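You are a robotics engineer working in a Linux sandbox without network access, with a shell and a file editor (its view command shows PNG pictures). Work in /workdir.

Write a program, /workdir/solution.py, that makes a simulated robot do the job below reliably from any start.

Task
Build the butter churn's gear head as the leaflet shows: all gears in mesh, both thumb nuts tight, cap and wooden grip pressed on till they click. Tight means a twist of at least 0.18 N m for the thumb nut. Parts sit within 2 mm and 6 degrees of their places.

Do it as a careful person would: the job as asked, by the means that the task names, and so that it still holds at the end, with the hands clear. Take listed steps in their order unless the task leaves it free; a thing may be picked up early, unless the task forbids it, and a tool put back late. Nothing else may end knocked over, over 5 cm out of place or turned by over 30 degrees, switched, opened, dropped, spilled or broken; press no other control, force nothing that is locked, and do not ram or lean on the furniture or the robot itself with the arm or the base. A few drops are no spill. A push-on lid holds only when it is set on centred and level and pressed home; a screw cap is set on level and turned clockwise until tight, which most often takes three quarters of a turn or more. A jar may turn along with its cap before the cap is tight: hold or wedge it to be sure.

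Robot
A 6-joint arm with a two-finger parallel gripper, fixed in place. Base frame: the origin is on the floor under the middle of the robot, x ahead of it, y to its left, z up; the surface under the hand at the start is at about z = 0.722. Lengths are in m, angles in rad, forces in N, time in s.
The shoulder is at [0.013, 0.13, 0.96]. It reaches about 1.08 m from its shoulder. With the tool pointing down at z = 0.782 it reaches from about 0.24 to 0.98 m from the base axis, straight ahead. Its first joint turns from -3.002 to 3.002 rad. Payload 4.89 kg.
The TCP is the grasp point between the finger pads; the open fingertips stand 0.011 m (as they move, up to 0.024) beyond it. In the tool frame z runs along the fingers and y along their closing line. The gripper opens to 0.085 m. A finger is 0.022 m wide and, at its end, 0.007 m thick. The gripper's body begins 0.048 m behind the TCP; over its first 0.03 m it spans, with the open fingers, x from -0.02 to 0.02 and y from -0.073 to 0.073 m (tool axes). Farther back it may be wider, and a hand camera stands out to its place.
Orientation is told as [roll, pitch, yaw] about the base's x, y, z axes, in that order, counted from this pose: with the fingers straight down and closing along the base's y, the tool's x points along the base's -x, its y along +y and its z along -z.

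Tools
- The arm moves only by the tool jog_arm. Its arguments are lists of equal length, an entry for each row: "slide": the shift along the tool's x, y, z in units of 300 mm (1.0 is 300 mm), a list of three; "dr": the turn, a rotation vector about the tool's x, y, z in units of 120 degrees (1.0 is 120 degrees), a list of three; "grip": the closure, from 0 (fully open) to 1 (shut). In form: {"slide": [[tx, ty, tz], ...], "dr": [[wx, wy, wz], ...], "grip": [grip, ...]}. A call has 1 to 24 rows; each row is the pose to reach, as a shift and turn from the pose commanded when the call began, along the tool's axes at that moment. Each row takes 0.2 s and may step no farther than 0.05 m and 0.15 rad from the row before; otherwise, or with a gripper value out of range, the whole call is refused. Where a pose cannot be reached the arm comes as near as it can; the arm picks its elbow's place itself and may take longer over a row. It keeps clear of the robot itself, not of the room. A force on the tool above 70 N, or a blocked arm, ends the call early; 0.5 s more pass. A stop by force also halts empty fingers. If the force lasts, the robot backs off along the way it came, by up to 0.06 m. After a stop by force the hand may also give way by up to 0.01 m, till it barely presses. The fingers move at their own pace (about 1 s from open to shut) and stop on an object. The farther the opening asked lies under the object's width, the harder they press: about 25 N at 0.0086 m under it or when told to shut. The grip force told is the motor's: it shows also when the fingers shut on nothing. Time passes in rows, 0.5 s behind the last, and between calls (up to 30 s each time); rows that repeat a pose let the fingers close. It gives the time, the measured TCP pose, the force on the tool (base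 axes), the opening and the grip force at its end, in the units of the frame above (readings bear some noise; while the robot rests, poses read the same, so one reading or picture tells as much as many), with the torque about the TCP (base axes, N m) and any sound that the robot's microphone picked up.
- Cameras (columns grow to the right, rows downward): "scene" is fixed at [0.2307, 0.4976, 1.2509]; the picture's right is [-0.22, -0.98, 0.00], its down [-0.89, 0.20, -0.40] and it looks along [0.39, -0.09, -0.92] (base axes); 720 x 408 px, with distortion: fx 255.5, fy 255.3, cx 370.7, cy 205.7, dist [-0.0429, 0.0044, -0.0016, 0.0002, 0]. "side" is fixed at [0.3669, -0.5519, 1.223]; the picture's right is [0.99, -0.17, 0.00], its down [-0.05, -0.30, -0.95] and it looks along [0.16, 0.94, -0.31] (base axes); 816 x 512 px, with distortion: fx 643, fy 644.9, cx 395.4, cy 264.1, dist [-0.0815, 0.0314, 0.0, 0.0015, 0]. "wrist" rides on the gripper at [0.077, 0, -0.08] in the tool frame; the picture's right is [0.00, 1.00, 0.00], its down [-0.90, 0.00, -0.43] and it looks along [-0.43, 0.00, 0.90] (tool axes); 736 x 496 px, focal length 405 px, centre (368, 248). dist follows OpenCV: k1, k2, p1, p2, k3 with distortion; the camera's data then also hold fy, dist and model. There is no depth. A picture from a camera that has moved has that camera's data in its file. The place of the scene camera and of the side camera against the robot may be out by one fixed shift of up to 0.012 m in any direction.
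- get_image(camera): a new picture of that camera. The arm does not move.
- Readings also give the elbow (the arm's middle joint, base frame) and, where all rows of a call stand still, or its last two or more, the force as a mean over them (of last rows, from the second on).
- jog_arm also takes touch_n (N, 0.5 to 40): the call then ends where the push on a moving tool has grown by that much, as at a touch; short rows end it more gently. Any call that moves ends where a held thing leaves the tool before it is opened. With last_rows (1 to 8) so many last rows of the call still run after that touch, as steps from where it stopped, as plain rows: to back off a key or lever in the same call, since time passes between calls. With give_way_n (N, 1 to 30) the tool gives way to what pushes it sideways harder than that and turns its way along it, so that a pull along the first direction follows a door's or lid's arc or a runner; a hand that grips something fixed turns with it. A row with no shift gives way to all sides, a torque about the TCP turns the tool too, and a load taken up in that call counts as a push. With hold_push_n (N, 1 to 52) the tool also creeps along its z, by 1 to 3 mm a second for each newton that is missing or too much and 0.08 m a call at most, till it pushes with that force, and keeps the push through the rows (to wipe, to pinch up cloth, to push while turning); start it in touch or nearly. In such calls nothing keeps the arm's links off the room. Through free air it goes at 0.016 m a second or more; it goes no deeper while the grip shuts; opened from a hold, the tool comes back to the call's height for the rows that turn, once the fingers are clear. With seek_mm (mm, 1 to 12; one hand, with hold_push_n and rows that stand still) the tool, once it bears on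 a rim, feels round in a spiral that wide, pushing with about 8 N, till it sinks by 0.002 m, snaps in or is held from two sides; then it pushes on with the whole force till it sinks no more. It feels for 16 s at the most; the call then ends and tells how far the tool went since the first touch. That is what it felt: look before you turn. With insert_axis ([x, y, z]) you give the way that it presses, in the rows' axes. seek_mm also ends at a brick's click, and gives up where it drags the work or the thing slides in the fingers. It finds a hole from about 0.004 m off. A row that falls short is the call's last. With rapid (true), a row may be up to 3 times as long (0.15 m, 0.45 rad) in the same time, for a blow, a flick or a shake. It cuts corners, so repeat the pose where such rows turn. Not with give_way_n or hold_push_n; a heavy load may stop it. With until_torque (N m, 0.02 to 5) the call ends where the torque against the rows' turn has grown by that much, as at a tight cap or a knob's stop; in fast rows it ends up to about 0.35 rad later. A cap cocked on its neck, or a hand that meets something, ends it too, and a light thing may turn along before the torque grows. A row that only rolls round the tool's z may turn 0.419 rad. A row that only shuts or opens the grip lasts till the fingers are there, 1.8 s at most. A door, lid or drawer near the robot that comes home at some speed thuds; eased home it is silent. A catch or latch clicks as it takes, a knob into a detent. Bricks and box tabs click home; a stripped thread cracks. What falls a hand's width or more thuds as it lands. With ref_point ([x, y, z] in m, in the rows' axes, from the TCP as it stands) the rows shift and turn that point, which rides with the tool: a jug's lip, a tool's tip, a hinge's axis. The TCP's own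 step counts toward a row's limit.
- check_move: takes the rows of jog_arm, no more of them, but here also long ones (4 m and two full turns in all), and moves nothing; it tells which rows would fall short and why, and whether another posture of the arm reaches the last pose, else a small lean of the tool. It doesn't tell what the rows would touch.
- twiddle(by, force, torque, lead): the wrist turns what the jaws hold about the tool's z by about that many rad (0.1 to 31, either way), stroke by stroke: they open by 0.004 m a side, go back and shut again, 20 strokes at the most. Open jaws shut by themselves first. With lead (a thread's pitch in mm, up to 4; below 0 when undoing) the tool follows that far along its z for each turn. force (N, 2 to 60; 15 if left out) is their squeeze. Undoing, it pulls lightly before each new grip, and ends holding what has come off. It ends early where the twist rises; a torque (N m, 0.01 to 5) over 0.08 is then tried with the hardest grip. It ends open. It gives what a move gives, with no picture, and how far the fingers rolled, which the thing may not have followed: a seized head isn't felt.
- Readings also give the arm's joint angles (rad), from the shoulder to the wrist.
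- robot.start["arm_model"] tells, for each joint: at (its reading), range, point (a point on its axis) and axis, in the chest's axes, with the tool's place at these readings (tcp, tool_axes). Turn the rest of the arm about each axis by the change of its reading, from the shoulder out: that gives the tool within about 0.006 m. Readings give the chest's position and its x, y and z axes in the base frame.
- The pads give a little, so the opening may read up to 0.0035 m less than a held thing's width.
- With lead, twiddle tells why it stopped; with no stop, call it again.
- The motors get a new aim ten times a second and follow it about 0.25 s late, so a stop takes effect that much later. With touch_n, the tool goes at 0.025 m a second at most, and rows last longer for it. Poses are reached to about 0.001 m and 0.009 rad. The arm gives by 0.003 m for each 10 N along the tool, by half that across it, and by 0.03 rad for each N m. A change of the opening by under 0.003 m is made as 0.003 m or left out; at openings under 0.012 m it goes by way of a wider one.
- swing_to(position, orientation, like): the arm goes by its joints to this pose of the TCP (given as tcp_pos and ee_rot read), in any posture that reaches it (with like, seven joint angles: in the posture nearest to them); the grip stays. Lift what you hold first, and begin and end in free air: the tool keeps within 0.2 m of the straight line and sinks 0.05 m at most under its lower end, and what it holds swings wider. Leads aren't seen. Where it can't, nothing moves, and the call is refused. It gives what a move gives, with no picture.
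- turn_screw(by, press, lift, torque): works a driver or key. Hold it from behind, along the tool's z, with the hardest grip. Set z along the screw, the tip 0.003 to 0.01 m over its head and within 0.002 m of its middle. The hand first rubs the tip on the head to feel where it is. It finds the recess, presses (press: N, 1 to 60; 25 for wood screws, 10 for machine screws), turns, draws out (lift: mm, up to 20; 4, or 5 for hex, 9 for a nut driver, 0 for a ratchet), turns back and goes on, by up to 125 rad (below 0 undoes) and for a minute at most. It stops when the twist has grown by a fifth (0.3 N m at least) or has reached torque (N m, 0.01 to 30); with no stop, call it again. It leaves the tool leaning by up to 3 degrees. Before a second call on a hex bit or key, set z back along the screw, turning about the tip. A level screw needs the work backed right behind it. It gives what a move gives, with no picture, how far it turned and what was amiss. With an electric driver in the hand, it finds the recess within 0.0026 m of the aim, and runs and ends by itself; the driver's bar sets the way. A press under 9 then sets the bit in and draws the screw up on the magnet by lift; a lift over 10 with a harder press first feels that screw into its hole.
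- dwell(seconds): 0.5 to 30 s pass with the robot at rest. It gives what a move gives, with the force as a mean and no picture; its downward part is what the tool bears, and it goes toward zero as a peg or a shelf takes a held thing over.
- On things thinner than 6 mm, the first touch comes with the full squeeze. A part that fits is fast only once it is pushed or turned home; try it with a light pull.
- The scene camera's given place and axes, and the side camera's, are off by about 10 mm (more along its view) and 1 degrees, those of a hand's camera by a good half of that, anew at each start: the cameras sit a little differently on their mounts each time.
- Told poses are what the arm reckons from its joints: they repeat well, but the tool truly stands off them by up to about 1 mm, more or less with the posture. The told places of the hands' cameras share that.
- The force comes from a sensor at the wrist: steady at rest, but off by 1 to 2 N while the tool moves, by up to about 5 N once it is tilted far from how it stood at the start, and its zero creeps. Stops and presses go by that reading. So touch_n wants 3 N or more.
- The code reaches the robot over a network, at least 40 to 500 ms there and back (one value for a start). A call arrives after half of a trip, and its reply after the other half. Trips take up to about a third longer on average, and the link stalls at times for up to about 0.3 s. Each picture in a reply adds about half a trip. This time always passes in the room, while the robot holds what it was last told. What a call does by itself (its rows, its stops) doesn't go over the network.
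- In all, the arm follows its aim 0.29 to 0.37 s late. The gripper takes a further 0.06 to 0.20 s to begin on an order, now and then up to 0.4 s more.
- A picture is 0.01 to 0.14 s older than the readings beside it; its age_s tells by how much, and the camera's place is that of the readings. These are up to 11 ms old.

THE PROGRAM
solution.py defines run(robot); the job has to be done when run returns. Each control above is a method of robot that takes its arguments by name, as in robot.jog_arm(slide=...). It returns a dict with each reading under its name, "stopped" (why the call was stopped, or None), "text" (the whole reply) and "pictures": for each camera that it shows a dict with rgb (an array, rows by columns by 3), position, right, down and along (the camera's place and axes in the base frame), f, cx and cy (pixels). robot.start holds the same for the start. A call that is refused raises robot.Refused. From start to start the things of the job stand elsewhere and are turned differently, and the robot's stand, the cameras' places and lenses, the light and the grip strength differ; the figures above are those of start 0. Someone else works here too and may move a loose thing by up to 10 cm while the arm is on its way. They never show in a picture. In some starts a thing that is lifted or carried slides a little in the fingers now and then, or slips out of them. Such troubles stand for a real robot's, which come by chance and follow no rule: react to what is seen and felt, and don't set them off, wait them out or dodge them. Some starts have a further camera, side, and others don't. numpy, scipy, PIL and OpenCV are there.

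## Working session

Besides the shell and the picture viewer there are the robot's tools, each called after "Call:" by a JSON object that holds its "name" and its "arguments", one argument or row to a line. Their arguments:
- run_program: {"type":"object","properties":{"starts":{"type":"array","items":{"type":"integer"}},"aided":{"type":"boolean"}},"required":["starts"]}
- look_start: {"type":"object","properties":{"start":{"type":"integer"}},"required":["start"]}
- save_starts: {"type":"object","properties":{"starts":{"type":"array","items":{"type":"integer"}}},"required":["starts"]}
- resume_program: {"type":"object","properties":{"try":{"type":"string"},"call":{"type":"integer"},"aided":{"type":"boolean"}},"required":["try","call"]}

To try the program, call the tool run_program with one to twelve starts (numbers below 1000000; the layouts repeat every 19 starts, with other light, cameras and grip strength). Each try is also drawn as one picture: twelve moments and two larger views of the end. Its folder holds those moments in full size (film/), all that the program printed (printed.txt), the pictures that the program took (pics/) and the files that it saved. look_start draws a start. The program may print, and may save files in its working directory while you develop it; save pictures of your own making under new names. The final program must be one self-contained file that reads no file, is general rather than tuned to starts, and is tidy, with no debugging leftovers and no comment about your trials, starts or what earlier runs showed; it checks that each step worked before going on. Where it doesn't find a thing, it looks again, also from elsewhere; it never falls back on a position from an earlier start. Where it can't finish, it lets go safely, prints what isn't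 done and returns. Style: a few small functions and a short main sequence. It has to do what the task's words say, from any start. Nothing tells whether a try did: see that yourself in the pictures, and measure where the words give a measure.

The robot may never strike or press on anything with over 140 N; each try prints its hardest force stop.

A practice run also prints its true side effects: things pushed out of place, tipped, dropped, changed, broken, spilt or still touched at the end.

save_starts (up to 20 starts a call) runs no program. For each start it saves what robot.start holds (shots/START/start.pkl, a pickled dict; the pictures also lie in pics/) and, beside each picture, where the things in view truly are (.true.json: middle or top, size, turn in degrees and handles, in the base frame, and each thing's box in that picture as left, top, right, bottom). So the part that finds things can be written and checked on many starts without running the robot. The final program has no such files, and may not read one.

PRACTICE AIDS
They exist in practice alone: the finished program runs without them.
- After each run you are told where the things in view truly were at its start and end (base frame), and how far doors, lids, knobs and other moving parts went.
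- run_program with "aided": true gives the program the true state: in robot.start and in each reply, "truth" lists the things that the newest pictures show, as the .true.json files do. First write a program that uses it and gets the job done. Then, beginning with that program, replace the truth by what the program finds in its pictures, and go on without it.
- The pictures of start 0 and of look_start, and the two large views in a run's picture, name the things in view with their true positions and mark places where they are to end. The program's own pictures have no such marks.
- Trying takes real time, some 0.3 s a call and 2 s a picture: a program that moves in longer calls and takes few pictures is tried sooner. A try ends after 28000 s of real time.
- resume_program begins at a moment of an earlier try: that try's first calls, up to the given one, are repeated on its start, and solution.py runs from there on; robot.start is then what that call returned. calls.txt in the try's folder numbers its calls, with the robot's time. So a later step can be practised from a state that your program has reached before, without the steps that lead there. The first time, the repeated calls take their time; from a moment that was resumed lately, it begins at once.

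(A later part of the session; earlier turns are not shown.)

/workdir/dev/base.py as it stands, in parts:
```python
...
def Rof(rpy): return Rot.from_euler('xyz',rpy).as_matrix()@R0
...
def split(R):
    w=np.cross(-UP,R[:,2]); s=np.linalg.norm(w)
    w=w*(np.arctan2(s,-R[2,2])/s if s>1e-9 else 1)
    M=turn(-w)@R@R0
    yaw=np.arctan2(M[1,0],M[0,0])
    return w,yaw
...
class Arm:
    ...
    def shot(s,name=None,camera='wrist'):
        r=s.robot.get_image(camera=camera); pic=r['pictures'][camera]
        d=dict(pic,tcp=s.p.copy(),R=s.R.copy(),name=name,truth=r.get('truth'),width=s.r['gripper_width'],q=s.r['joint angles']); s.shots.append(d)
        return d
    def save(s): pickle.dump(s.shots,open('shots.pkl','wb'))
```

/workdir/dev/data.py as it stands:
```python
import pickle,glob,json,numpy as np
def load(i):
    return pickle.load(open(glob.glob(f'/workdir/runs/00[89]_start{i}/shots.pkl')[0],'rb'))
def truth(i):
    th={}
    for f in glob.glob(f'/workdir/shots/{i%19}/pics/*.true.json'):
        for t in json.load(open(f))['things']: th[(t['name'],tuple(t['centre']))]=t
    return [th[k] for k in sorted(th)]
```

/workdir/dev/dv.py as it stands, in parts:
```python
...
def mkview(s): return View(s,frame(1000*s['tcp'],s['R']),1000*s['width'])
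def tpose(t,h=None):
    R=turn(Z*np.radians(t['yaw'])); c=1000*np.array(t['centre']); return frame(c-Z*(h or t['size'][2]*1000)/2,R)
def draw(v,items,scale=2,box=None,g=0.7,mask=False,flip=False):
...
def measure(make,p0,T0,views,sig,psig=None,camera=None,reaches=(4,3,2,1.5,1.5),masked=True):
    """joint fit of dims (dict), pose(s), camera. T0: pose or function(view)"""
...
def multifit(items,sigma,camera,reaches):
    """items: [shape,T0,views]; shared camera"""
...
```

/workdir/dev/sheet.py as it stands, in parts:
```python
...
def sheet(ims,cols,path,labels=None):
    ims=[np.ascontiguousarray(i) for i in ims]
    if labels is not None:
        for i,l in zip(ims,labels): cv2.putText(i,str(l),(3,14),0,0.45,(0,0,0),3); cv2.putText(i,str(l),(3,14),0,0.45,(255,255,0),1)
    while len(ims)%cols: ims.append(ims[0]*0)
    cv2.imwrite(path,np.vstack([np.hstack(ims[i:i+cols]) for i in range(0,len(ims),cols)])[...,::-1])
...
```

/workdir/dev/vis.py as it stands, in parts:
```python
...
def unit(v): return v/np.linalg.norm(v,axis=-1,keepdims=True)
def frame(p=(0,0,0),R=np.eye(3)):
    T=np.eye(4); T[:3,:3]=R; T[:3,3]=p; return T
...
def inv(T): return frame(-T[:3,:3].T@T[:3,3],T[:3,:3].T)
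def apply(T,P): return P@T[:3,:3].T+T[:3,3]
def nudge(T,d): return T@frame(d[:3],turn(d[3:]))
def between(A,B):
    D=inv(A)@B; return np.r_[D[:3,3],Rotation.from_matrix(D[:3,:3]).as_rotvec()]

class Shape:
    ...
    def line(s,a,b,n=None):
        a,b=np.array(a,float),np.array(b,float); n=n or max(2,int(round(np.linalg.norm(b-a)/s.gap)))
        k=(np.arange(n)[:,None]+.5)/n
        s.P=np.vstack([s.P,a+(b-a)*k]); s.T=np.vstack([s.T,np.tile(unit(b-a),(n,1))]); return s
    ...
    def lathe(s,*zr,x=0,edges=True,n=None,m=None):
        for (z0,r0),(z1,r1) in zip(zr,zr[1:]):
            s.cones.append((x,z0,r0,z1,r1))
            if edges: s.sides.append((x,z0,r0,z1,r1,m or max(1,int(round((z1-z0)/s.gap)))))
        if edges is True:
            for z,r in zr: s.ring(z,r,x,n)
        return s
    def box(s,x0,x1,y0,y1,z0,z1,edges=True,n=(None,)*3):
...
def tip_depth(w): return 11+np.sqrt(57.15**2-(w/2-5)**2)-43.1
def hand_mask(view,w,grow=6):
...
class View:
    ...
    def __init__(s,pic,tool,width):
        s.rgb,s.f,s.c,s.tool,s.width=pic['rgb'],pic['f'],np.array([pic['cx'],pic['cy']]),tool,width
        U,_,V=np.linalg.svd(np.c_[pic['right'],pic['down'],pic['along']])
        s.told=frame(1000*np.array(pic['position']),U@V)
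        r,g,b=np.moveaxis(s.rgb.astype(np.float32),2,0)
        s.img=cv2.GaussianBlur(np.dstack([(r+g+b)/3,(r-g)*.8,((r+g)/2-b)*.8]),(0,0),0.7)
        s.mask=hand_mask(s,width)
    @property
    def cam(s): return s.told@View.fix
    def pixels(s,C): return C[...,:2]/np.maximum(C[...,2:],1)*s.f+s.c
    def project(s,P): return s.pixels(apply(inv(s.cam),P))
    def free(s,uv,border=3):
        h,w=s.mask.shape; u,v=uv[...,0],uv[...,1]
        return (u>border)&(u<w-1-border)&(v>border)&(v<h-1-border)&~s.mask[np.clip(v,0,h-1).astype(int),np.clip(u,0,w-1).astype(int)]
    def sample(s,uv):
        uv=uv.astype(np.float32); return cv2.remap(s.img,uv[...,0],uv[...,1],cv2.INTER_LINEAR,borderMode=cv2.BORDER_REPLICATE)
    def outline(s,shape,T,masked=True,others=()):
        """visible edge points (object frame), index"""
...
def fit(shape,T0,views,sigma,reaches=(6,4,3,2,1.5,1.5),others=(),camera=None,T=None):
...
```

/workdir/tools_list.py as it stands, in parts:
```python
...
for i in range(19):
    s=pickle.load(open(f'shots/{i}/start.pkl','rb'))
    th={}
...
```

View /workdir/pics/t.png

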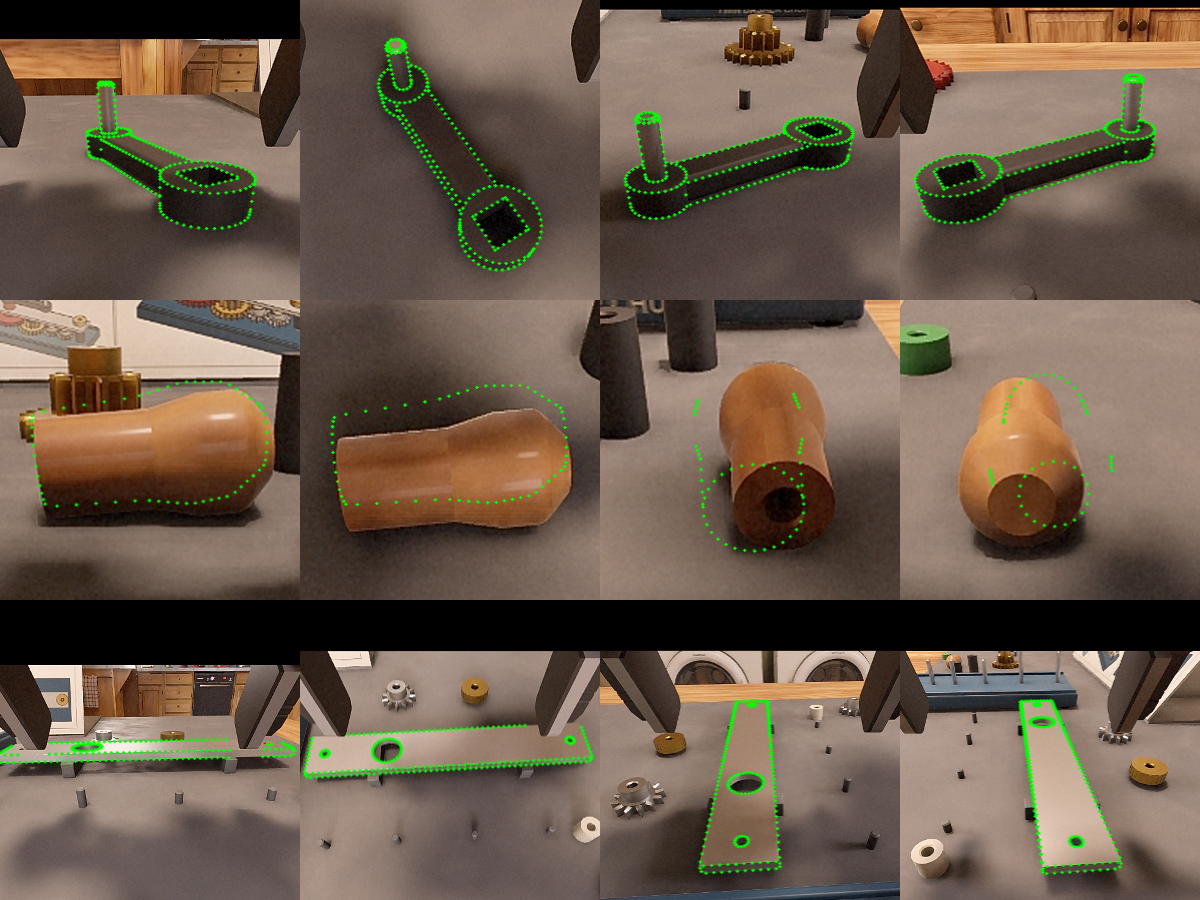

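View /workdir/pics/u.png

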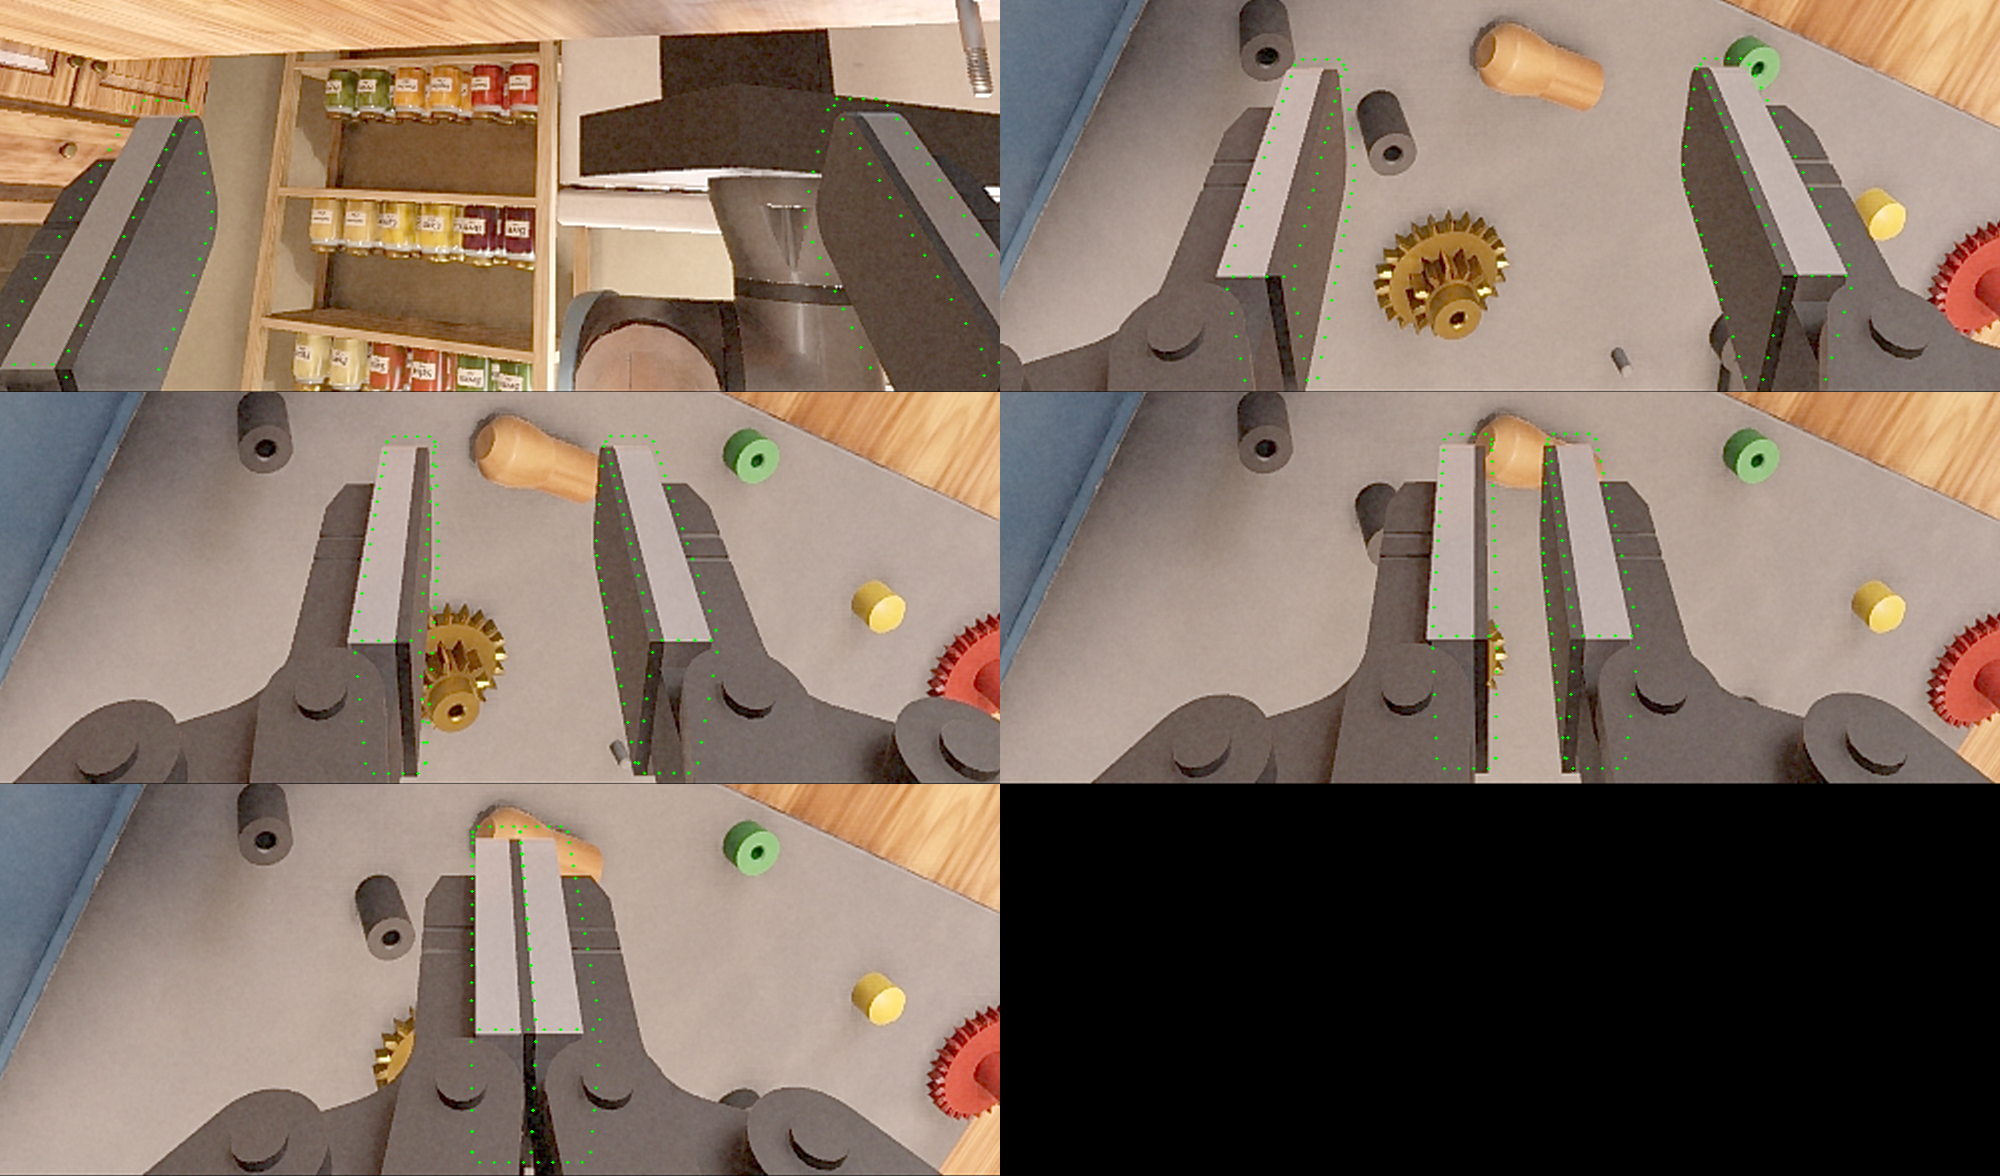

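```bash
cd /workdir
cat > /tmp/v.py <<'E'
from data import *
for i in range(19):
    T=truth(i); c=[t for t in T if t['name']=='gear case'][0]
    print(i,'case',c['centre'][:2],c['yaw'],c['tilt'],'|',' '.join('%s(%s%s)'%(t['name'].split()[-1],'t%d'%t['tilt'] if t['tilt']>2 else '',' r%.3f'%np.hypot(t['centre'][0]-.06,t['centre'][1]) if np.hypot(t['centre'][0]-.06,t['centre'][1])>.91 else '') for t in T if t['name']!='gear case' and (t['tilt']>2 and not(t['name']=='wooden grip' and t['tilt']==86) or np.hypot(t['centre'][0]-.06,t['centre'][1])>.91)))
E
./py /tmp/v.py
```

```text
0 case [0.602, 0.403] -149.0 1 | cap(t34) pillar( r0.934) grip(t86 r0.924)
1 case [0.564, 0.353] -144.0 1 | pillar( r0.932) nut(t45) nut( r0.944)
2 case [0.589, 0.422] 142.0 0 | pinion(t19) grip(t71)
3 case [0.632, 0.42] -45.0 0 | pinion(t22) pinion(t30) grip(t105)
4 case [0.64, 0.48] -52.0 0 | collar( r0.960) pillar( r0.960)
5 case [0.564, 0.398] -134.0 0 | collar(t90) nut(t14)
6 case [0.559, 0.432] -153.0 0 | bush(t26)
7 case [0.508, 0.414] -158.0 1 | pinion( r0.927) grip(t72)
8 case [0.502, 0.467] -122.0 0 | nut(t14)
9 case [0.605, 0.439] -45.0 0 | gear(t14) gear(t11)
10 case [0.566, 0.556] -21.0 0 | pillar(t90) pinion(t25)
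11 case [0.453, 0.392] -131.0 1 | collar(t90)
12 case [0.609, 0.445] 55.0 1 | bridge( r0.934) collar( r0.993) crank( r0.910) gear( r0.917) pillar(t90) nut( r0.993)
13 case [0.609, 0.393] -135.0 0 | nut(t42)
14 case [0.718, 0.461] -43.0 0 | bridge( r0.944) pillar( r0.912) pinion( r0.950) nut( r0.983)
15 case [0.513, 0.304] -47.0 0 | pillar(t90) pinion(t20)
16 case [0.624, 0.58] -45.0 0 | cap( r0.920) pillar( r0.948) pinion( r0.959)
17 case [0.671, 0.539] 140.0 0 | collar( r0.959) pillar( r0.912) pinion(t16) nut( r0.965)
18 case [0.61, 0.435] -44.0 0 | nut(t90)
```

```bash
cd /workdir && python - <<'E'
s=open('dev/vis.py').read()
s=s.replace("""        s.mask=hand_mask(s,width)
""","""        s.mask=hand_mask(s,width)
        gx,gy=(cv2.Sobel(s.img,-1,a,1-a,scale=1/8) for a in (1,0))
        xx,yy,xy=(gx*gx).sum(2),(gy*gy).sum(2),(gx*gy).sum(2)
        g=np.sqrt(xx+yy)/(s.img[...,0]+30); g=g*g/(g*g+.03**2)/(xx+yy+1e-6)
        s.grain=cv2.GaussianBlur(np.dstack([(xx-yy)*g,2*xy*g]),(0,0),0.6)
""")
s=s.replace("""    def sample(s,uv):
        uv=uv.astype(np.float32); return cv2.remap(s.img,""","""    def sample(s,uv,img=None):
        uv=uv.astype(np.float32); return cv2.remap(s.img if img is None else img,""")
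s+='''
def grid(*axes): return np.stack(np.meshgrid(*axes,indexing='ij'),-1).reshape(-1,len(axes))
def span(r,step): return np.arange(-round(r/step),round(r/step)+1)*step
def scan(shape,T,views,shifts,others=(),masked=True):
    """mean edge support for each world shift"""
    tot,cnt=np.zeros(len(shifts)),0
    for v in views:
        _,P,uv,n=v.outline(shape,T,others=others,masked=masked)
        if not len(P): continue
        M=inv(v.cam); C=apply(M@T,P).astype(np.float32)
        G=v.sample(v.pixels(C[None]+(shifts@M[:3,:3].T).astype(np.float32)[:,None]),v.grain)
        tot+=G[...,0]@(n[:,0]**2-n[:,1]**2)+G[...,1]@(2*n[:,0]*n[:,1]); cnt+=len(P)
    return tot/max(cnt,1)
PINS=[(-104.9,72),(-52.9,99.6),(-2.5,52),(40.3,52),(70.6,52),(104.9,72)]
def case_shape(rim=True):
    s=Shape().box(-124,124,-51,51,0,22,edges=False)
    for x,h in PINS: s.lathe((22,3),(h-1,3),x=x,n=12).lathe((h-1,3),(h,2),x=x,edges=False)
    if rim:
        for g in (-1,1): s.line((g*124,-45,22),(g*124,45,22),15).line((-120,g*51,24),(120,g*51,24),30)
    return s
def pad_shape(w,x=11,a=0.9,b=7.3,c=2,L=37.5):
    e=tip_depth(w); s=Shape()
    for g in (-1,1):
        y0,y1=g*(w/2+a),g*(w/2+b)
        s.line((x,y0,e-L),(x,y0,e-c),14).line((x,y1,e-L),(x,y1,e-c),14).line((x,y0,e-L),(x,y1,e-L),6).line((x,y0,e-c),(x,y1,e-c),6)
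    return s
'''
open('dev/vis.py','w').write(s)
E
cat > /tmp/v.py <<'E'
from dv import *
import time
out={}
for i in range(19):
    View.fix=np.eye(4); S=load(i); V=[mkview(s) for s in S]; t0=time.time()
    pads=pad_shape(0); G=grid(span(11,.5),span(11,.5),span(10,2))@V[0].cam[:3,:3].T; G0=grid(span(11,.5),span(11,.5),span(10,2))
    d=unit(apply(inv(V[0].cam)@V[0].tool,np.array([11,0,5.])))
    G0=grid(span(12,.5),span(12,.5),span(10,2.5))@np.array([X,Y,d])
    sc=sum(scan(pads,v.tool,[v],G0@v.cam[:3,:3].T,masked=False) for v in V[::5])/4
    View.fix=frame(-G0[sc.argmax()]); f0=View.fix.copy()
    C=[v for v,s in zip(V,S) if s['name']=='case']
    for v in V: v.mask=hand_mask(v,0)
    t=[t for t in truth(i) if t['name']=='gear case'][0]; T0=tpose(t); T0[2,3]=731
    sh=case_shape(False)
    best=max(((s.max(),a,s.argmax()) for a in span(.02,.01) for s in [scan(sh,nudge(T0,np.r_[0,0,0,0,0,a]),C,grid(span(4,1),span(4,1),span(2,2)))]))
    T=nudge(T0,np.r_[0,0,0,0,0,best[1]]); T[:3,3]+=grid(span(4,1),span(4,1),span(2,2))[best[2]]
    T,q=fit(sh,T0,C,[5,5,5,.02,.02,.03],reaches=(5,4,3,3,2,2,1.5,1.5),camera=[5,5,5,.01,.01,.01],T=T)
    print(i,len(C),'pad %.2f'%sc.max(),f0[:3,3].round(1),'case %.2f %.2f'%(best[0],q),between(np.eye(4),View.fix)[:3].round(1),np.degrees(between(np.eye(4),View.fix)[3:]).round(2),'d',(T[:3,3]-T0[:3,3]).round(1),np.degrees(between(T0,T)[3:]).round(2),end=' ')
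    v=V[0]; v.mask[:]=False; Tp,q=fit(pads,v.tool,[v],[3,3,3,1e-5,1e-5,1e-5],reaches=(5,4,3,2,1.5,1.5)); print('pad',between(v.tool,Tp)[:3].round(2),'%.2f'%q)
    out[i]=(View.fix.copy(),T)
pickle.dump(out,open('dev/cal.pkl','wb'))
E
time ./py /tmp/v.py
```

```text
0 6 pad 0.39 [-0.6  0.8 -9.8] case 0.25 0.56 [-2.4  3.4 -4.5] [ 0.16  0.33 -0.24] d [ 3.7 -0.2 -2.2] [ 0.14  1.57 -0.18] pad [ 0.56  0.18 -0.91] 0.37
1 6 pad 0.42 [ -0.1 -10.7  -9.8] case 0.12 0.20 [ 3.1 -9.3 -3.3] [ 0.35 -0.73 -0.11] d [ 3.3  2.  -4.3] [-0.23  0.57  1.09] pad [ 0.1  -0.16  0.38] 0.23
2 6 pad 0.44 [-3.  -9.  -9.8] case 0.15 0.27 [-2.4 -8.4 -5.5] [ 0.38 -0.02  0.18] d [ 4.4 -2.5 -4.4] [-0.6   0.63  0.9 ] pad [ 0.4  -0.88  0.59] 0.43
3 6 pad 0.42 [-3.  -1.7 -7.3] case 0.30 0.36 [-2.4 -3.4 -2.8] [-0.14 -0.21 -0.31] d [ 0.4 -3.3 -4.2] [-0.5  -0.09 -1.08] pad [-0.38  0.58  0.73] 0.39
4 6 pad 0.29 [ -5.4 -14.   -9.8] case 0.23 0.30 [ -3.4 -11.8  -5.8] [ 0.72 -0.34  0.26] d [ 3.3 -0.9 -4. ] [ 0.31 -0.83  1.16] pad [-0.13  0.53  0.27] 0.27
5 6 pad 0.47 [ 3.6 -1.5 -9.8] case 0.11 0.21 [ 2.9 -1.1 -9. ] [0.04 0.12 0.02] d [ 4.  -2.  -0.3] [-0.04  0.18 -0.07] pad [-1.96 -1.23  1.27] 0.58
6 6 pad 0.42 [ 6.9  4.9 -4.9] case 0.29 0.59 [ 5.3  7.5 -0.5] [ 0.45  0.65 -0.51] d [ 0.9 -0.5 -1.8] [ 0.05 -0.27  0.  ] pad [ 1.32  0.53 -1.34] 0.43
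7 6 pad 0.36 [ 3.4 -4.7 -9.7] case 0.19 0.28 [ 4.4 -5.9 -6. ] [-0.07 -0.19 -0.03] d [ 3.9 -3.  -6.3] [-0.02 -0.16  0.48] pad [-0.68  0.61  0.4 ] 0.36
8 6 pad 0.29 [ 3.1  2.3 -9.8] case 0.41 0.64 [  1.8   1.  -13.8] [-0.24  0.09 -0.82] d [-1.6 -0.8 -0.7] [-0.06 -0.05  0.49] pad [-0.7  -0.62  0.77] 0.47
9 6 pad 0.44 [-4.9 -7.7 -9.7] case 0.16 0.28 [-1.8 -9.7 -0.9] [ 0.13 -0.32 -0.08] d [-4.5  0.9 -8.5] [-0.09 -0.24 -1.19] pad [-0.05  0.75  0.01] 0.20
10 6 pad 0.38 [ 1.4 -0.1 -9.8] case 0.25 0.32 [ 1.6  0.7 -7.6] [-0.09 -0.11 -0.3 ] d [ 1.5  2.2 -2. ] [ 0.27 -0.04  0.73] pad [ 0.22  0.35 -0.21] 0.35
11 6 pad 0.49 [ 5.4 -7.2 -9.8] case 0.09 0.21 [ 4.7 -7.7 -3.4] [ 0.19  0.04 -0.17] d [-2.   4.7 -7.3] [-0.21  0.66 -0.47] pad [-1.61 -0.96  2.06] 0.42
12 6 pad 0.39 [-3.4  0.5 -9.8] case 0.21 0.27 [ -3.9   0.3 -10.5] [-0.05  0.1   0.38] d [ 0.8  0.6 -3.7] [-0.01 -0.4   0.33] pad [ 2.33  0.26 -4.02] 0.42
13 6 pad 0.48 [ -5.6 -12.7  -9.8] case 0.18 0.31 [ -6.4 -10.9  -8.5] [ 0.12  0.2  -0.17] d [ 0.2 -0.4 -2.1] [ 0.08  0.48 -0.96] pad [-0.61 -0.65 -0.18] 0.50
14 6 pad 0.30 [-1.   3.2 -9.7] case 0.27 0.43 [ 1.8  1.4 -8.9] [-0.09 -0.68  0.06] d [-2.4  1.1 -4. ] [-0.08 -0.8   0.31] pad [-0.11  0.33  0.06] 0.15
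15 6 pad 0.49 [-2.9 -9.7 -9.8] case 0.15 0.26 [-2.4 -9.9  1.1] [ 0.3  -0.04  0.06] d [-1.9 -0.8 -7.6] [ 0.   -0.07 -0.84] pad [-0.2   0.67  0.26] 0.34
16 6 pad 0.41 [-2.1 -1.5 -7.3] case 0.26 0.41 [-1.4 -2.3 -2.8] [-0.01 -0.42 -0.32] d [ 3.4 -4.7 -3.5] [-0.29 -0.67 -1.34] pad [ 0.05 -0.22 -0.63] 0.33
17 6 pad 0.35 [ 7.  -1.3 -9.7] case 0.17 0.28 [ 5.8 -1.3 -7.2] [ 0.24  0.11 -0.01] d [-1.3 -4.8 -4.2] [ 0.94 -0.37 -0.34] pad [-1.23  0.43 -1.  ] 0.34
18 6 pad 0.46 [ 5.4 -7.7 -9.7] case 0.11 0.24 [ 4.7 -6.3 -5.9] [ 0.03  0.22 -0.01] d [-3.2  1.7 -2.3] [-0.28  0.26 -0.28] pad [-1.06 -0.06  0.03] 0.35
real	0m19.906s
user	0m19.287s
sys	0m0.783s
```

```bash
cd /workdir && cat > /tmp/v.py <<'E'
from dv import *
def rect(v,T,o,a,b,W,H,k=10):
    u,w=np.meshgrid(np.arange(int(W*k))/k,np.arange(int(H*k))/k)
    uv=v.project(apply(T,np.array(o)+u[...,None]*a+w[...,None]*b)).astype(np.float32)
    im=gam(cv2.remap(v.rgb,uv[...,0],uv[...,1],cv2.INTER_CUBIC),.55)
    for i in range(0,int(H),5): im[i*k,::4]=(255,0,0)
    for i in range(0,int(W),5): im[::4,i*k]=(255,0,0)
    return im
I=[]
View.fix=nudge(np.eye(4),np.array([-2.61,-2.48,5.75,-6.5e-3,-4.1e-3,5.2e-3])); np.save('dev/fix007b.npy',View.fix)
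v=mkview(pickle.load(open(f'runs/007_start9/shots.pkl','rb'))[8]); I.append(rect(v,v.tool,(11,-25,30),Y,-Z,50,70))
View.fix=np.load('dev/fix006b.npy'); S=pickle.load(open(f'runs/006_start13/shots.pkl','rb'))
for k in (-1,-3): v=mkview(S[k]); I.append(rect(v,v.tool,(11,-25,30),Y,-Z,50,70))
sheet(I,3,'pics/t.png')
E
time ./py /tmp/v.py
```

```text
real	0m0.689s
user	0m0.545s
sys	0m0.133s
```

View /workdir/pics/t.png

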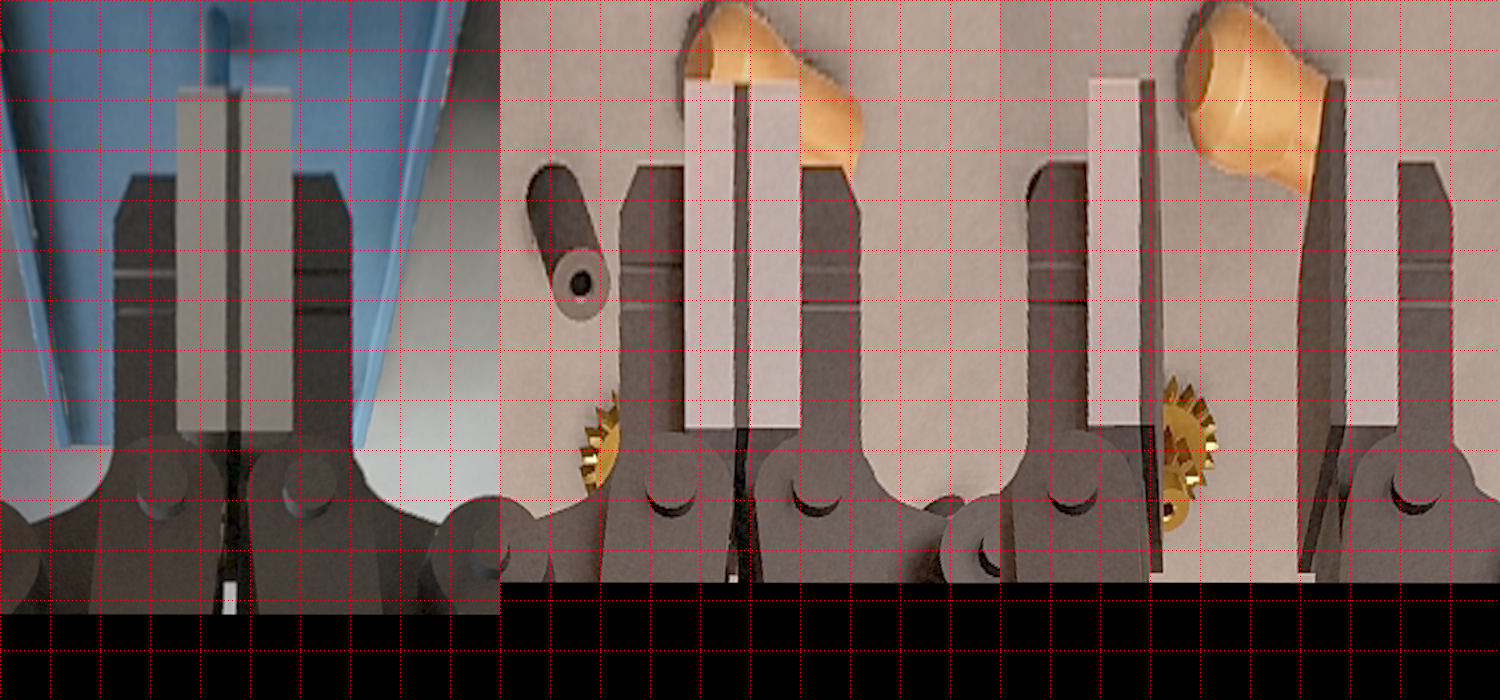

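```bash
cd /workdir && sed -i 's/def pad_shape(w,x=11,a=0.9,b=7.3,c=2,L=37.5)/def pad_shape(w,x=11,a=1.75,b=6.85,c=2.3,L=36.9)/' dev/vis.py && cat > /tmp/v.py <<'E'
from dv import *
from base import Rof
import time
out={}
for i in range(19):
    View.fix=np.eye(4); S=load(i); V=[mkview(s) for s in S]; t0=time.time()
    st=pickle.load(open(f'shots/{i}/start.pkl','rb')); vo=View(st['pictures']['wrist'],frame(1000*np.array(st['tcp_pos']),Rof(st['ee_rot'])),1000*st['gripper_width'])
    pads=pad_shape(-2.1); po=pad_shape(vo.width)
    d=unit(apply(inv(V[0].cam)@V[0].tool,np.array([11,0,5.])))
    G0=grid(span(12,.5),span(12,.5),span(12,1))@np.array([X,Y,d])
    sc=sum(scan(pads,v.tool,[v],G0@v.cam[:3,:3].T,masked=False) for v in V[::9])/3+scan(po,vo.tool,[vo],G0@vo.cam[:3,:3].T,masked=False)
    View.fix=frame(-G0[sc.argmax()]); f0=View.fix.copy()
    C=[v for v,s in zip(V,S) if s['name']=='case']
    for v in V: v.mask=hand_mask(v,0)
    t=[t for t in truth(i) if t['name']=='gear case'][0]; T0=tpose(t); T0[2,3]=731
    sh=case_shape(False); G=grid(span(5,1),span(5,1),span(4,2))
    best=max(((s.max(),a,b,s.argmax()) for a in span(.01,.01) for b in span(.02,.02) for s in [scan(sh,nudge(T0,np.r_[0,0,0,0,b,a]),C,G)]))
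    T=nudge(T0,np.r_[0,0,0,0,best[2],best[1]]); T[:3,3]+=G[best[3]]
    T,q=fit(sh,T0,C,[5,5,5,.02,.02,.03],reaches=(4,3,3,2,2,1.5,1.5,1.5),camera=[5,5,5,.01,.01,.01],T=T)
    print(i,'pad %.2f'%sc.max(),f0[:3,3].round(1),'case %.2f %.2f'%(best[0],q),between(np.eye(4),View.fix)[:3].round(1),np.degrees(between(np.eye(4),View.fix)[3:]).round(2),'d',(T[:3,3]-T0[:3,3]).round(1),np.degrees(between(T0,T)[3:]).round(2),end=' ')
    out[i]=(View.fix.copy(),T); f1=View.fix.copy()
    View.fix=f0; v=V[0]; v.mask[:]=False; vo.mask[:]=False
    import io,contextlib
    with contextlib.redirect_stdout(io.StringIO()): multifit([[pads,v.tool,[v]],[po,vo.tool,[vo]]],[1e-4]*3+[1e-6]*3,[5,5,5,.01,.01,.01],(3,2,2,1.5,1.5,1))
    D=between(inv(v.tool)@v.told@View.fix@inv(inv(v.tool)@v.told@f1),np.eye(4)); print('| diff@tcp',D[:3].round(2),np.degrees(D[3:]).round(2))
pickle.dump(out,open('dev/cal.pkl','wb'))
E
time ./py /tmp/v.py
```

```text
Traceback (most recent call last):
  File "/tmp/v.py", line 11, in <module>
    sc=sum(scan(pads,v.tool,[v],G0@v.cam[:3,:3].T,masked=False) for v in V[::9])/3+scan(po,vo.tool,[vo],G0@vo.cam[:3,:3].T,masked=False)
       ~~~^^^^^^^^^^^^^^^^^^^^^^^^^^^^^^^^^^^^^^^^^^^^^^^^^^^^^^^^^^^^^^^^^^^^^^
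  File "/tmp/v.py", line 11, in <genexpr>
    sc=sum(scan(pads,v.tool,[v],G0@v.cam[:3,:3].T,masked=False) for v in V[::9])/3+scan(po,vo.tool,[vo],G0@vo.cam[:3,:3].T,masked=False)
           ~~~~^^^^^^^^^^^^^^^^^^^^^^^^^^^^^^^^^^^^^^^^^^^^^^^^
  File "/workdir/dev/vis.py", line 153, in scan
    G=v.sample(v.pixels(C[None]+(shifts@M[:3,:3].T).astype(np.float32)[:,None]),v.grain)
  File "/workdir/dev/vis.py", line 95, in sample
    uv=uv.astype(np.float32); return cv2.remap(s.img if img is None else img,uv[...,0],uv[...,1],cv2.INTER_LINEAR,borderMode=cv2.BORDER_REPLICATE)
                                     ~~~~~~~~~^^^^^^^^^^^^^^^^^^^^^^^^^^^^^^^^^^^^^^^^^^^^^^^^^^^^^^^^^^^^^^^^^^^^^^^^^^^^^^^^^^^^^^^^^^^^^^^^^^^^
cv2.error: OpenCV(4.12.0) /io/opencv/modules/imgproc/src/imgwarp.cpp:1713: error: (-215:Assertion failed) dst.cols < SHRT_MAX && dst.rows < SHRT_MAX && src.cols < SHRT_MAX && src.rows < SHRT_MAX in function 'remap'


real	0m1.177s
user	0m0.942s
sys	0m0.224s
```

```bash
cd /workdir && sed -i 's/grid(span(12,.5),span(12,.5),span(12,1))/grid(span(12,.5),span(12,.5),span(12,2))/' /tmp/v.py && time ./py /tmp/v.py
```

```text
0 pad 1.23 [-0.6  1.7 -5.9] case 0.52 0.55 [-2.4  3.4 -4.5] [ 0.15  0.32 -0.27] d [ 3.7 -0.1 -2.2] [ 0.14  1.57 -0.14] | diff@tcp [-1.33 -1.13  0.16] [ 0.04  0.19 -0.67]
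1 pad 1.00 [ 0.1 -4.6  3.9] case 0.28 0.54 [-0.6 -3.1  4.7] [-0.02 -0.2  -0.2 ] d [ 0.6  0.  -1.8] [-0.08  1.    0.2 ] | diff@tcp [-1.99 -1.02 -0.16] [ 0.07 -0.17 -0.08]
2 pad 0.87 [-1.5 -4.2  3.9] case 0.30 0.64 [-1.4 -0.8  6.8] [0.46 0.29 0.92] d [-0.4  1.3  0.2] [-0.11  0.05 -0.39] | diff@tcp [-3.56  0.04  1.2 ] [-0.59  0.08  1.02]
3 pad 0.92 [-1.5  0.1 -1.9] case 0.45 0.56 [-2.8 -1.3 -1.6] [-0.4   0.01 -0.43] d [-0.8 -1.5 -0.7] [-0.11 -0.1   0.2 ] | diff@tcp [ 0.65 -1.32 -0.08] [ 0.01 -0.33 -0.31]
4 pad 0.85 [ -4.5 -11.2   3.9] case 0.29 0.39 [ -9.4 -11.2   1. ] [-0.02  1.2  -0.26] d [ 0.5 -1.5  3.1] [0.04 0.08 0.26] | diff@tcp [ 1.16 -2.59 -3.15] [-0.66 -0.35 -0.77]
5 pad 0.94 [2.9 5.1 7.8] case 0.33 0.67 [4.1 4.6 7.4] [-0.2   0.12 -0.14] d [-0.2  1.  -0.8] [ 0.05  0.05 -0.53] | diff@tcp [ 0.16  1.3  -0.65] [ 0.13 -0.16 -0.67]
6 pad 1.12 [ 8.   5.1 -3.9] case 0.41 0.59 [ 5.2  7.5 -0.5] [ 0.45  0.66 -0.51] d [ 0.9 -0.5 -1.9] [ 0.05 -0.27  0.  ] | diff@tcp [-2.72 -1.3   2.29] [-0.25  0.56 -0.73]
7 pad 0.87 [ 3.5 -1.9 -1.9] case 0.41 0.68 [ 0.8 -0.7 -2. ] [-0.14  0.49 -0.28] d [ 2.6 -1.8 -1.9] [-0.31  1.13 -0.46] | diff@tcp [-1.33 -1.52 -0.54] [-0.17 -0.13  0.32]
8 pad 0.80 [ 1.6  2.8 -7.8] case 0.31 0.64 [  1.8   1.  -13.7] [-0.24  0.09 -0.83] d [-1.6 -0.8 -0.7] [-0.06 -0.05  0.5 ] | diff@tcp [ 3.7   0.77 -4.67] [ 0.09 -0.08 -0.67]
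9 pad 0.94 [-4.1 -0.3  9.7] case 0.35 0.59 [-2.  -2.2  6.4] [-0.21 -0.36  0.49] d [-1.2 -1.8 -0.8] [-0.09  0.04 -0.53] | diff@tcp [ 3.02  1.24 -2.51] [-0.02 -0.21  0.78]
10 pad 1.04 [ 1.4  0.4 -9.8] case 0.27 0.30 [ 0.7 -1.3 -5.1] [-0.23  0.32  0.09] d [-0.5  0.  -4.5] [-0.85  0.36 -0.83] | diff@tcp [-0.3  -0.03  4.47] [-0.43  0.08 -0.29]
11 pad 1.21 [5.  0.9 3.9] case 0.43 0.56 [3.2 1.9 2.9] [-0.09  0.24 -0.12] d [ 0.7  0.1 -2. ] [-0.13  1.02  0.58] | diff@tcp [-0.88 -1.2  -0.97] [-0.02 -0.09 -0.42]
12 pad 0.92 [-3.5  3.6 -2. ] case 0.37 0.57 [-1.5  4.  -1.4] [ 0.06 -0.11  0.35] d [ 0.6  2.2 -2.7] [-0.13 -1.   -0.63] | diff@tcp [-0.37  1.71  0.26] [0.05 0.04 0.17]
13 pad 1.12 [-4.5 -7.6  2. ] case 0.34 0.65 [-5.4 -6.3  3.2] [ 0.19 -0.07  0.12] d [ 1.1 -1.4 -0.5] [ 0.1   0.01 -0.07] | diff@tcp [-1.43 -1.    0.79] [ 0.02 -0.03  0.15]
14 pad 0.96 [ -1.4   2.3 -11.7] case 0.33 0.61 [ -0.2   1.6 -13.4] [-0.29 -0.71  0.7 ] d [-1.1 -1.3 -0.2] [-0.04 -0.2  -0.03] | diff@tcp [ 0.6  -0.74 -1.81] [ 0.26 -0.13  0.96]
15 pad 1.02 [-2.  -3.2  5.9] case 0.47 0.60 [-2.2 -4.6  6. ] [-0.63  0.09  0.01] d [-0.4 -1.4 -0.3] [-0.07 -0.06  0.22] | diff@tcp [ 0.24 -0.45  0.13] [-0.11 -0.67 -0.25]
16 pad 1.03 [-1.5 -0.3 -3.9] case 0.31 0.66 [-1.7  1.2 -2.7] [-0.15  0.32 -0.53] d [ 1.4  0.2 -1.5] [-0.03  0.04 -0.23] | diff@tcp [-1.77  0.8  -0.23] [ 0.03 -0.22 -0.73]
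17 pad 0.80 [6.5 2.5 1.9] case 0.32 0.65 [6.5 2.5 3.9] [ 0.01 -0.46 -0.1 ] d [ 0.3 -1.2 -0.4] [-0.14 -0.06 -0.08] | diff@tcp [-0.81 -0.82  1.91] [0.4  0.34 0.17]
18 pad 1.11 [ 5. -0. -0.] case 0.32 0.56 [3.7 0.3 0.7] [-0.46  0.13  0.12] d [ 0.7 -1.8 -0.6] [-0.19 -0.09  0.52] | diff@tcp [-1.39 -0.86 -0.19] [ 0.12 -0.27  0.12]
real	0m25.775s
user	0m25.706s
sys	0m0.875s
```

```bash
cd /workdir && cat > /tmp/v.py <<'E'
from dv import *
from base import Rof
cal=pickle.load(open('dev/cal.pkl','rb')); sh=case_shape(False); I=[]
for i in (2,8,9,6):
    View.fix,T=cal[i]; S=load(i); C=[mkview(s) for s in S if s['name']=='case']
    for v in C:
        T1,q=fit(sh,T,[v],[2,2,1e-3,1e-5,1e-5,.01],reaches=(2,1.5,1.5)); print(i,between(T,T1)[:2].round(2),np.degrees(between(T,T1)[5]).round(2),'%.2f'%q,end='; ')
    print()
    st=pickle.load(open(f'shots/{i}/start.pkl','rb')); vo=View(st['pictures']['wrist'],frame(1000*np.array(st['tcp_pos']),Rof(st['ee_rot'])),1000*st['gripper_width'])
    v=C[0]
    I.append(np.hstack([draw(v,[(pad_shape(-2.1),v.tool,(0,255,0))],2,(320,280,420,430),g=.6),draw(vo,[(pad_shape(vo.width),vo.tool,(0,255,0))],2,(60,346,700,496),g=.6)]))
sheet(I,1,'pics/t.png')
E
time ./py /tmp/v.py
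```

```text
2 [0.04 0.06] 0.02 0.70; 2 [ 0.12 -0.07] 0.01 0.67; 2 [-0.14  0.02] 0.05 0.59; 2 [-0.   -0.13] 0.08 0.67; 2 [0.02 0.2 ] 0.12 0.64; 2 [-0.07 -0.05] 0.03 0.61; 
8 [ 0.06 -0.01] 0.01 0.66; 8 [-0.06  0.08] -0.06 0.70; 8 [-0.08 -0.14] -0.02 0.66; 8 [0.41 0.27] 0.01 0.66; 8 [-0.04 -0.02] -0.02 0.63; 8 [ 0.11 -0.01] 0.01 0.61; 
9 [ 0.07 -0.11] -0.11 0.63; 9 [0.06 0.06] 0.02 0.66; 9 [ 0.07 -0.03] -0.06 0.53; 9 [ 0.01 -0.11] -0.03 0.64; 9 [-0.09 -0.17] 0.07 0.58; 9 [-0.02  0.15] 0.07 0.59; 
6 [-0.09  0.02] -0.0 0.66; 6 [0.02 0.17] -0.03 0.56; 6 [ 0.11 -0.02] -0.05 0.65; 6 [0.03 0.06] 0.08 0.58; 6 [-0.01  0.04] -0.03 0.58; 6 [ 0.08 -0.07] -0.03 0.58; 
real	0m1.479s
user	0m1.323s
sys	0m0.148s
```

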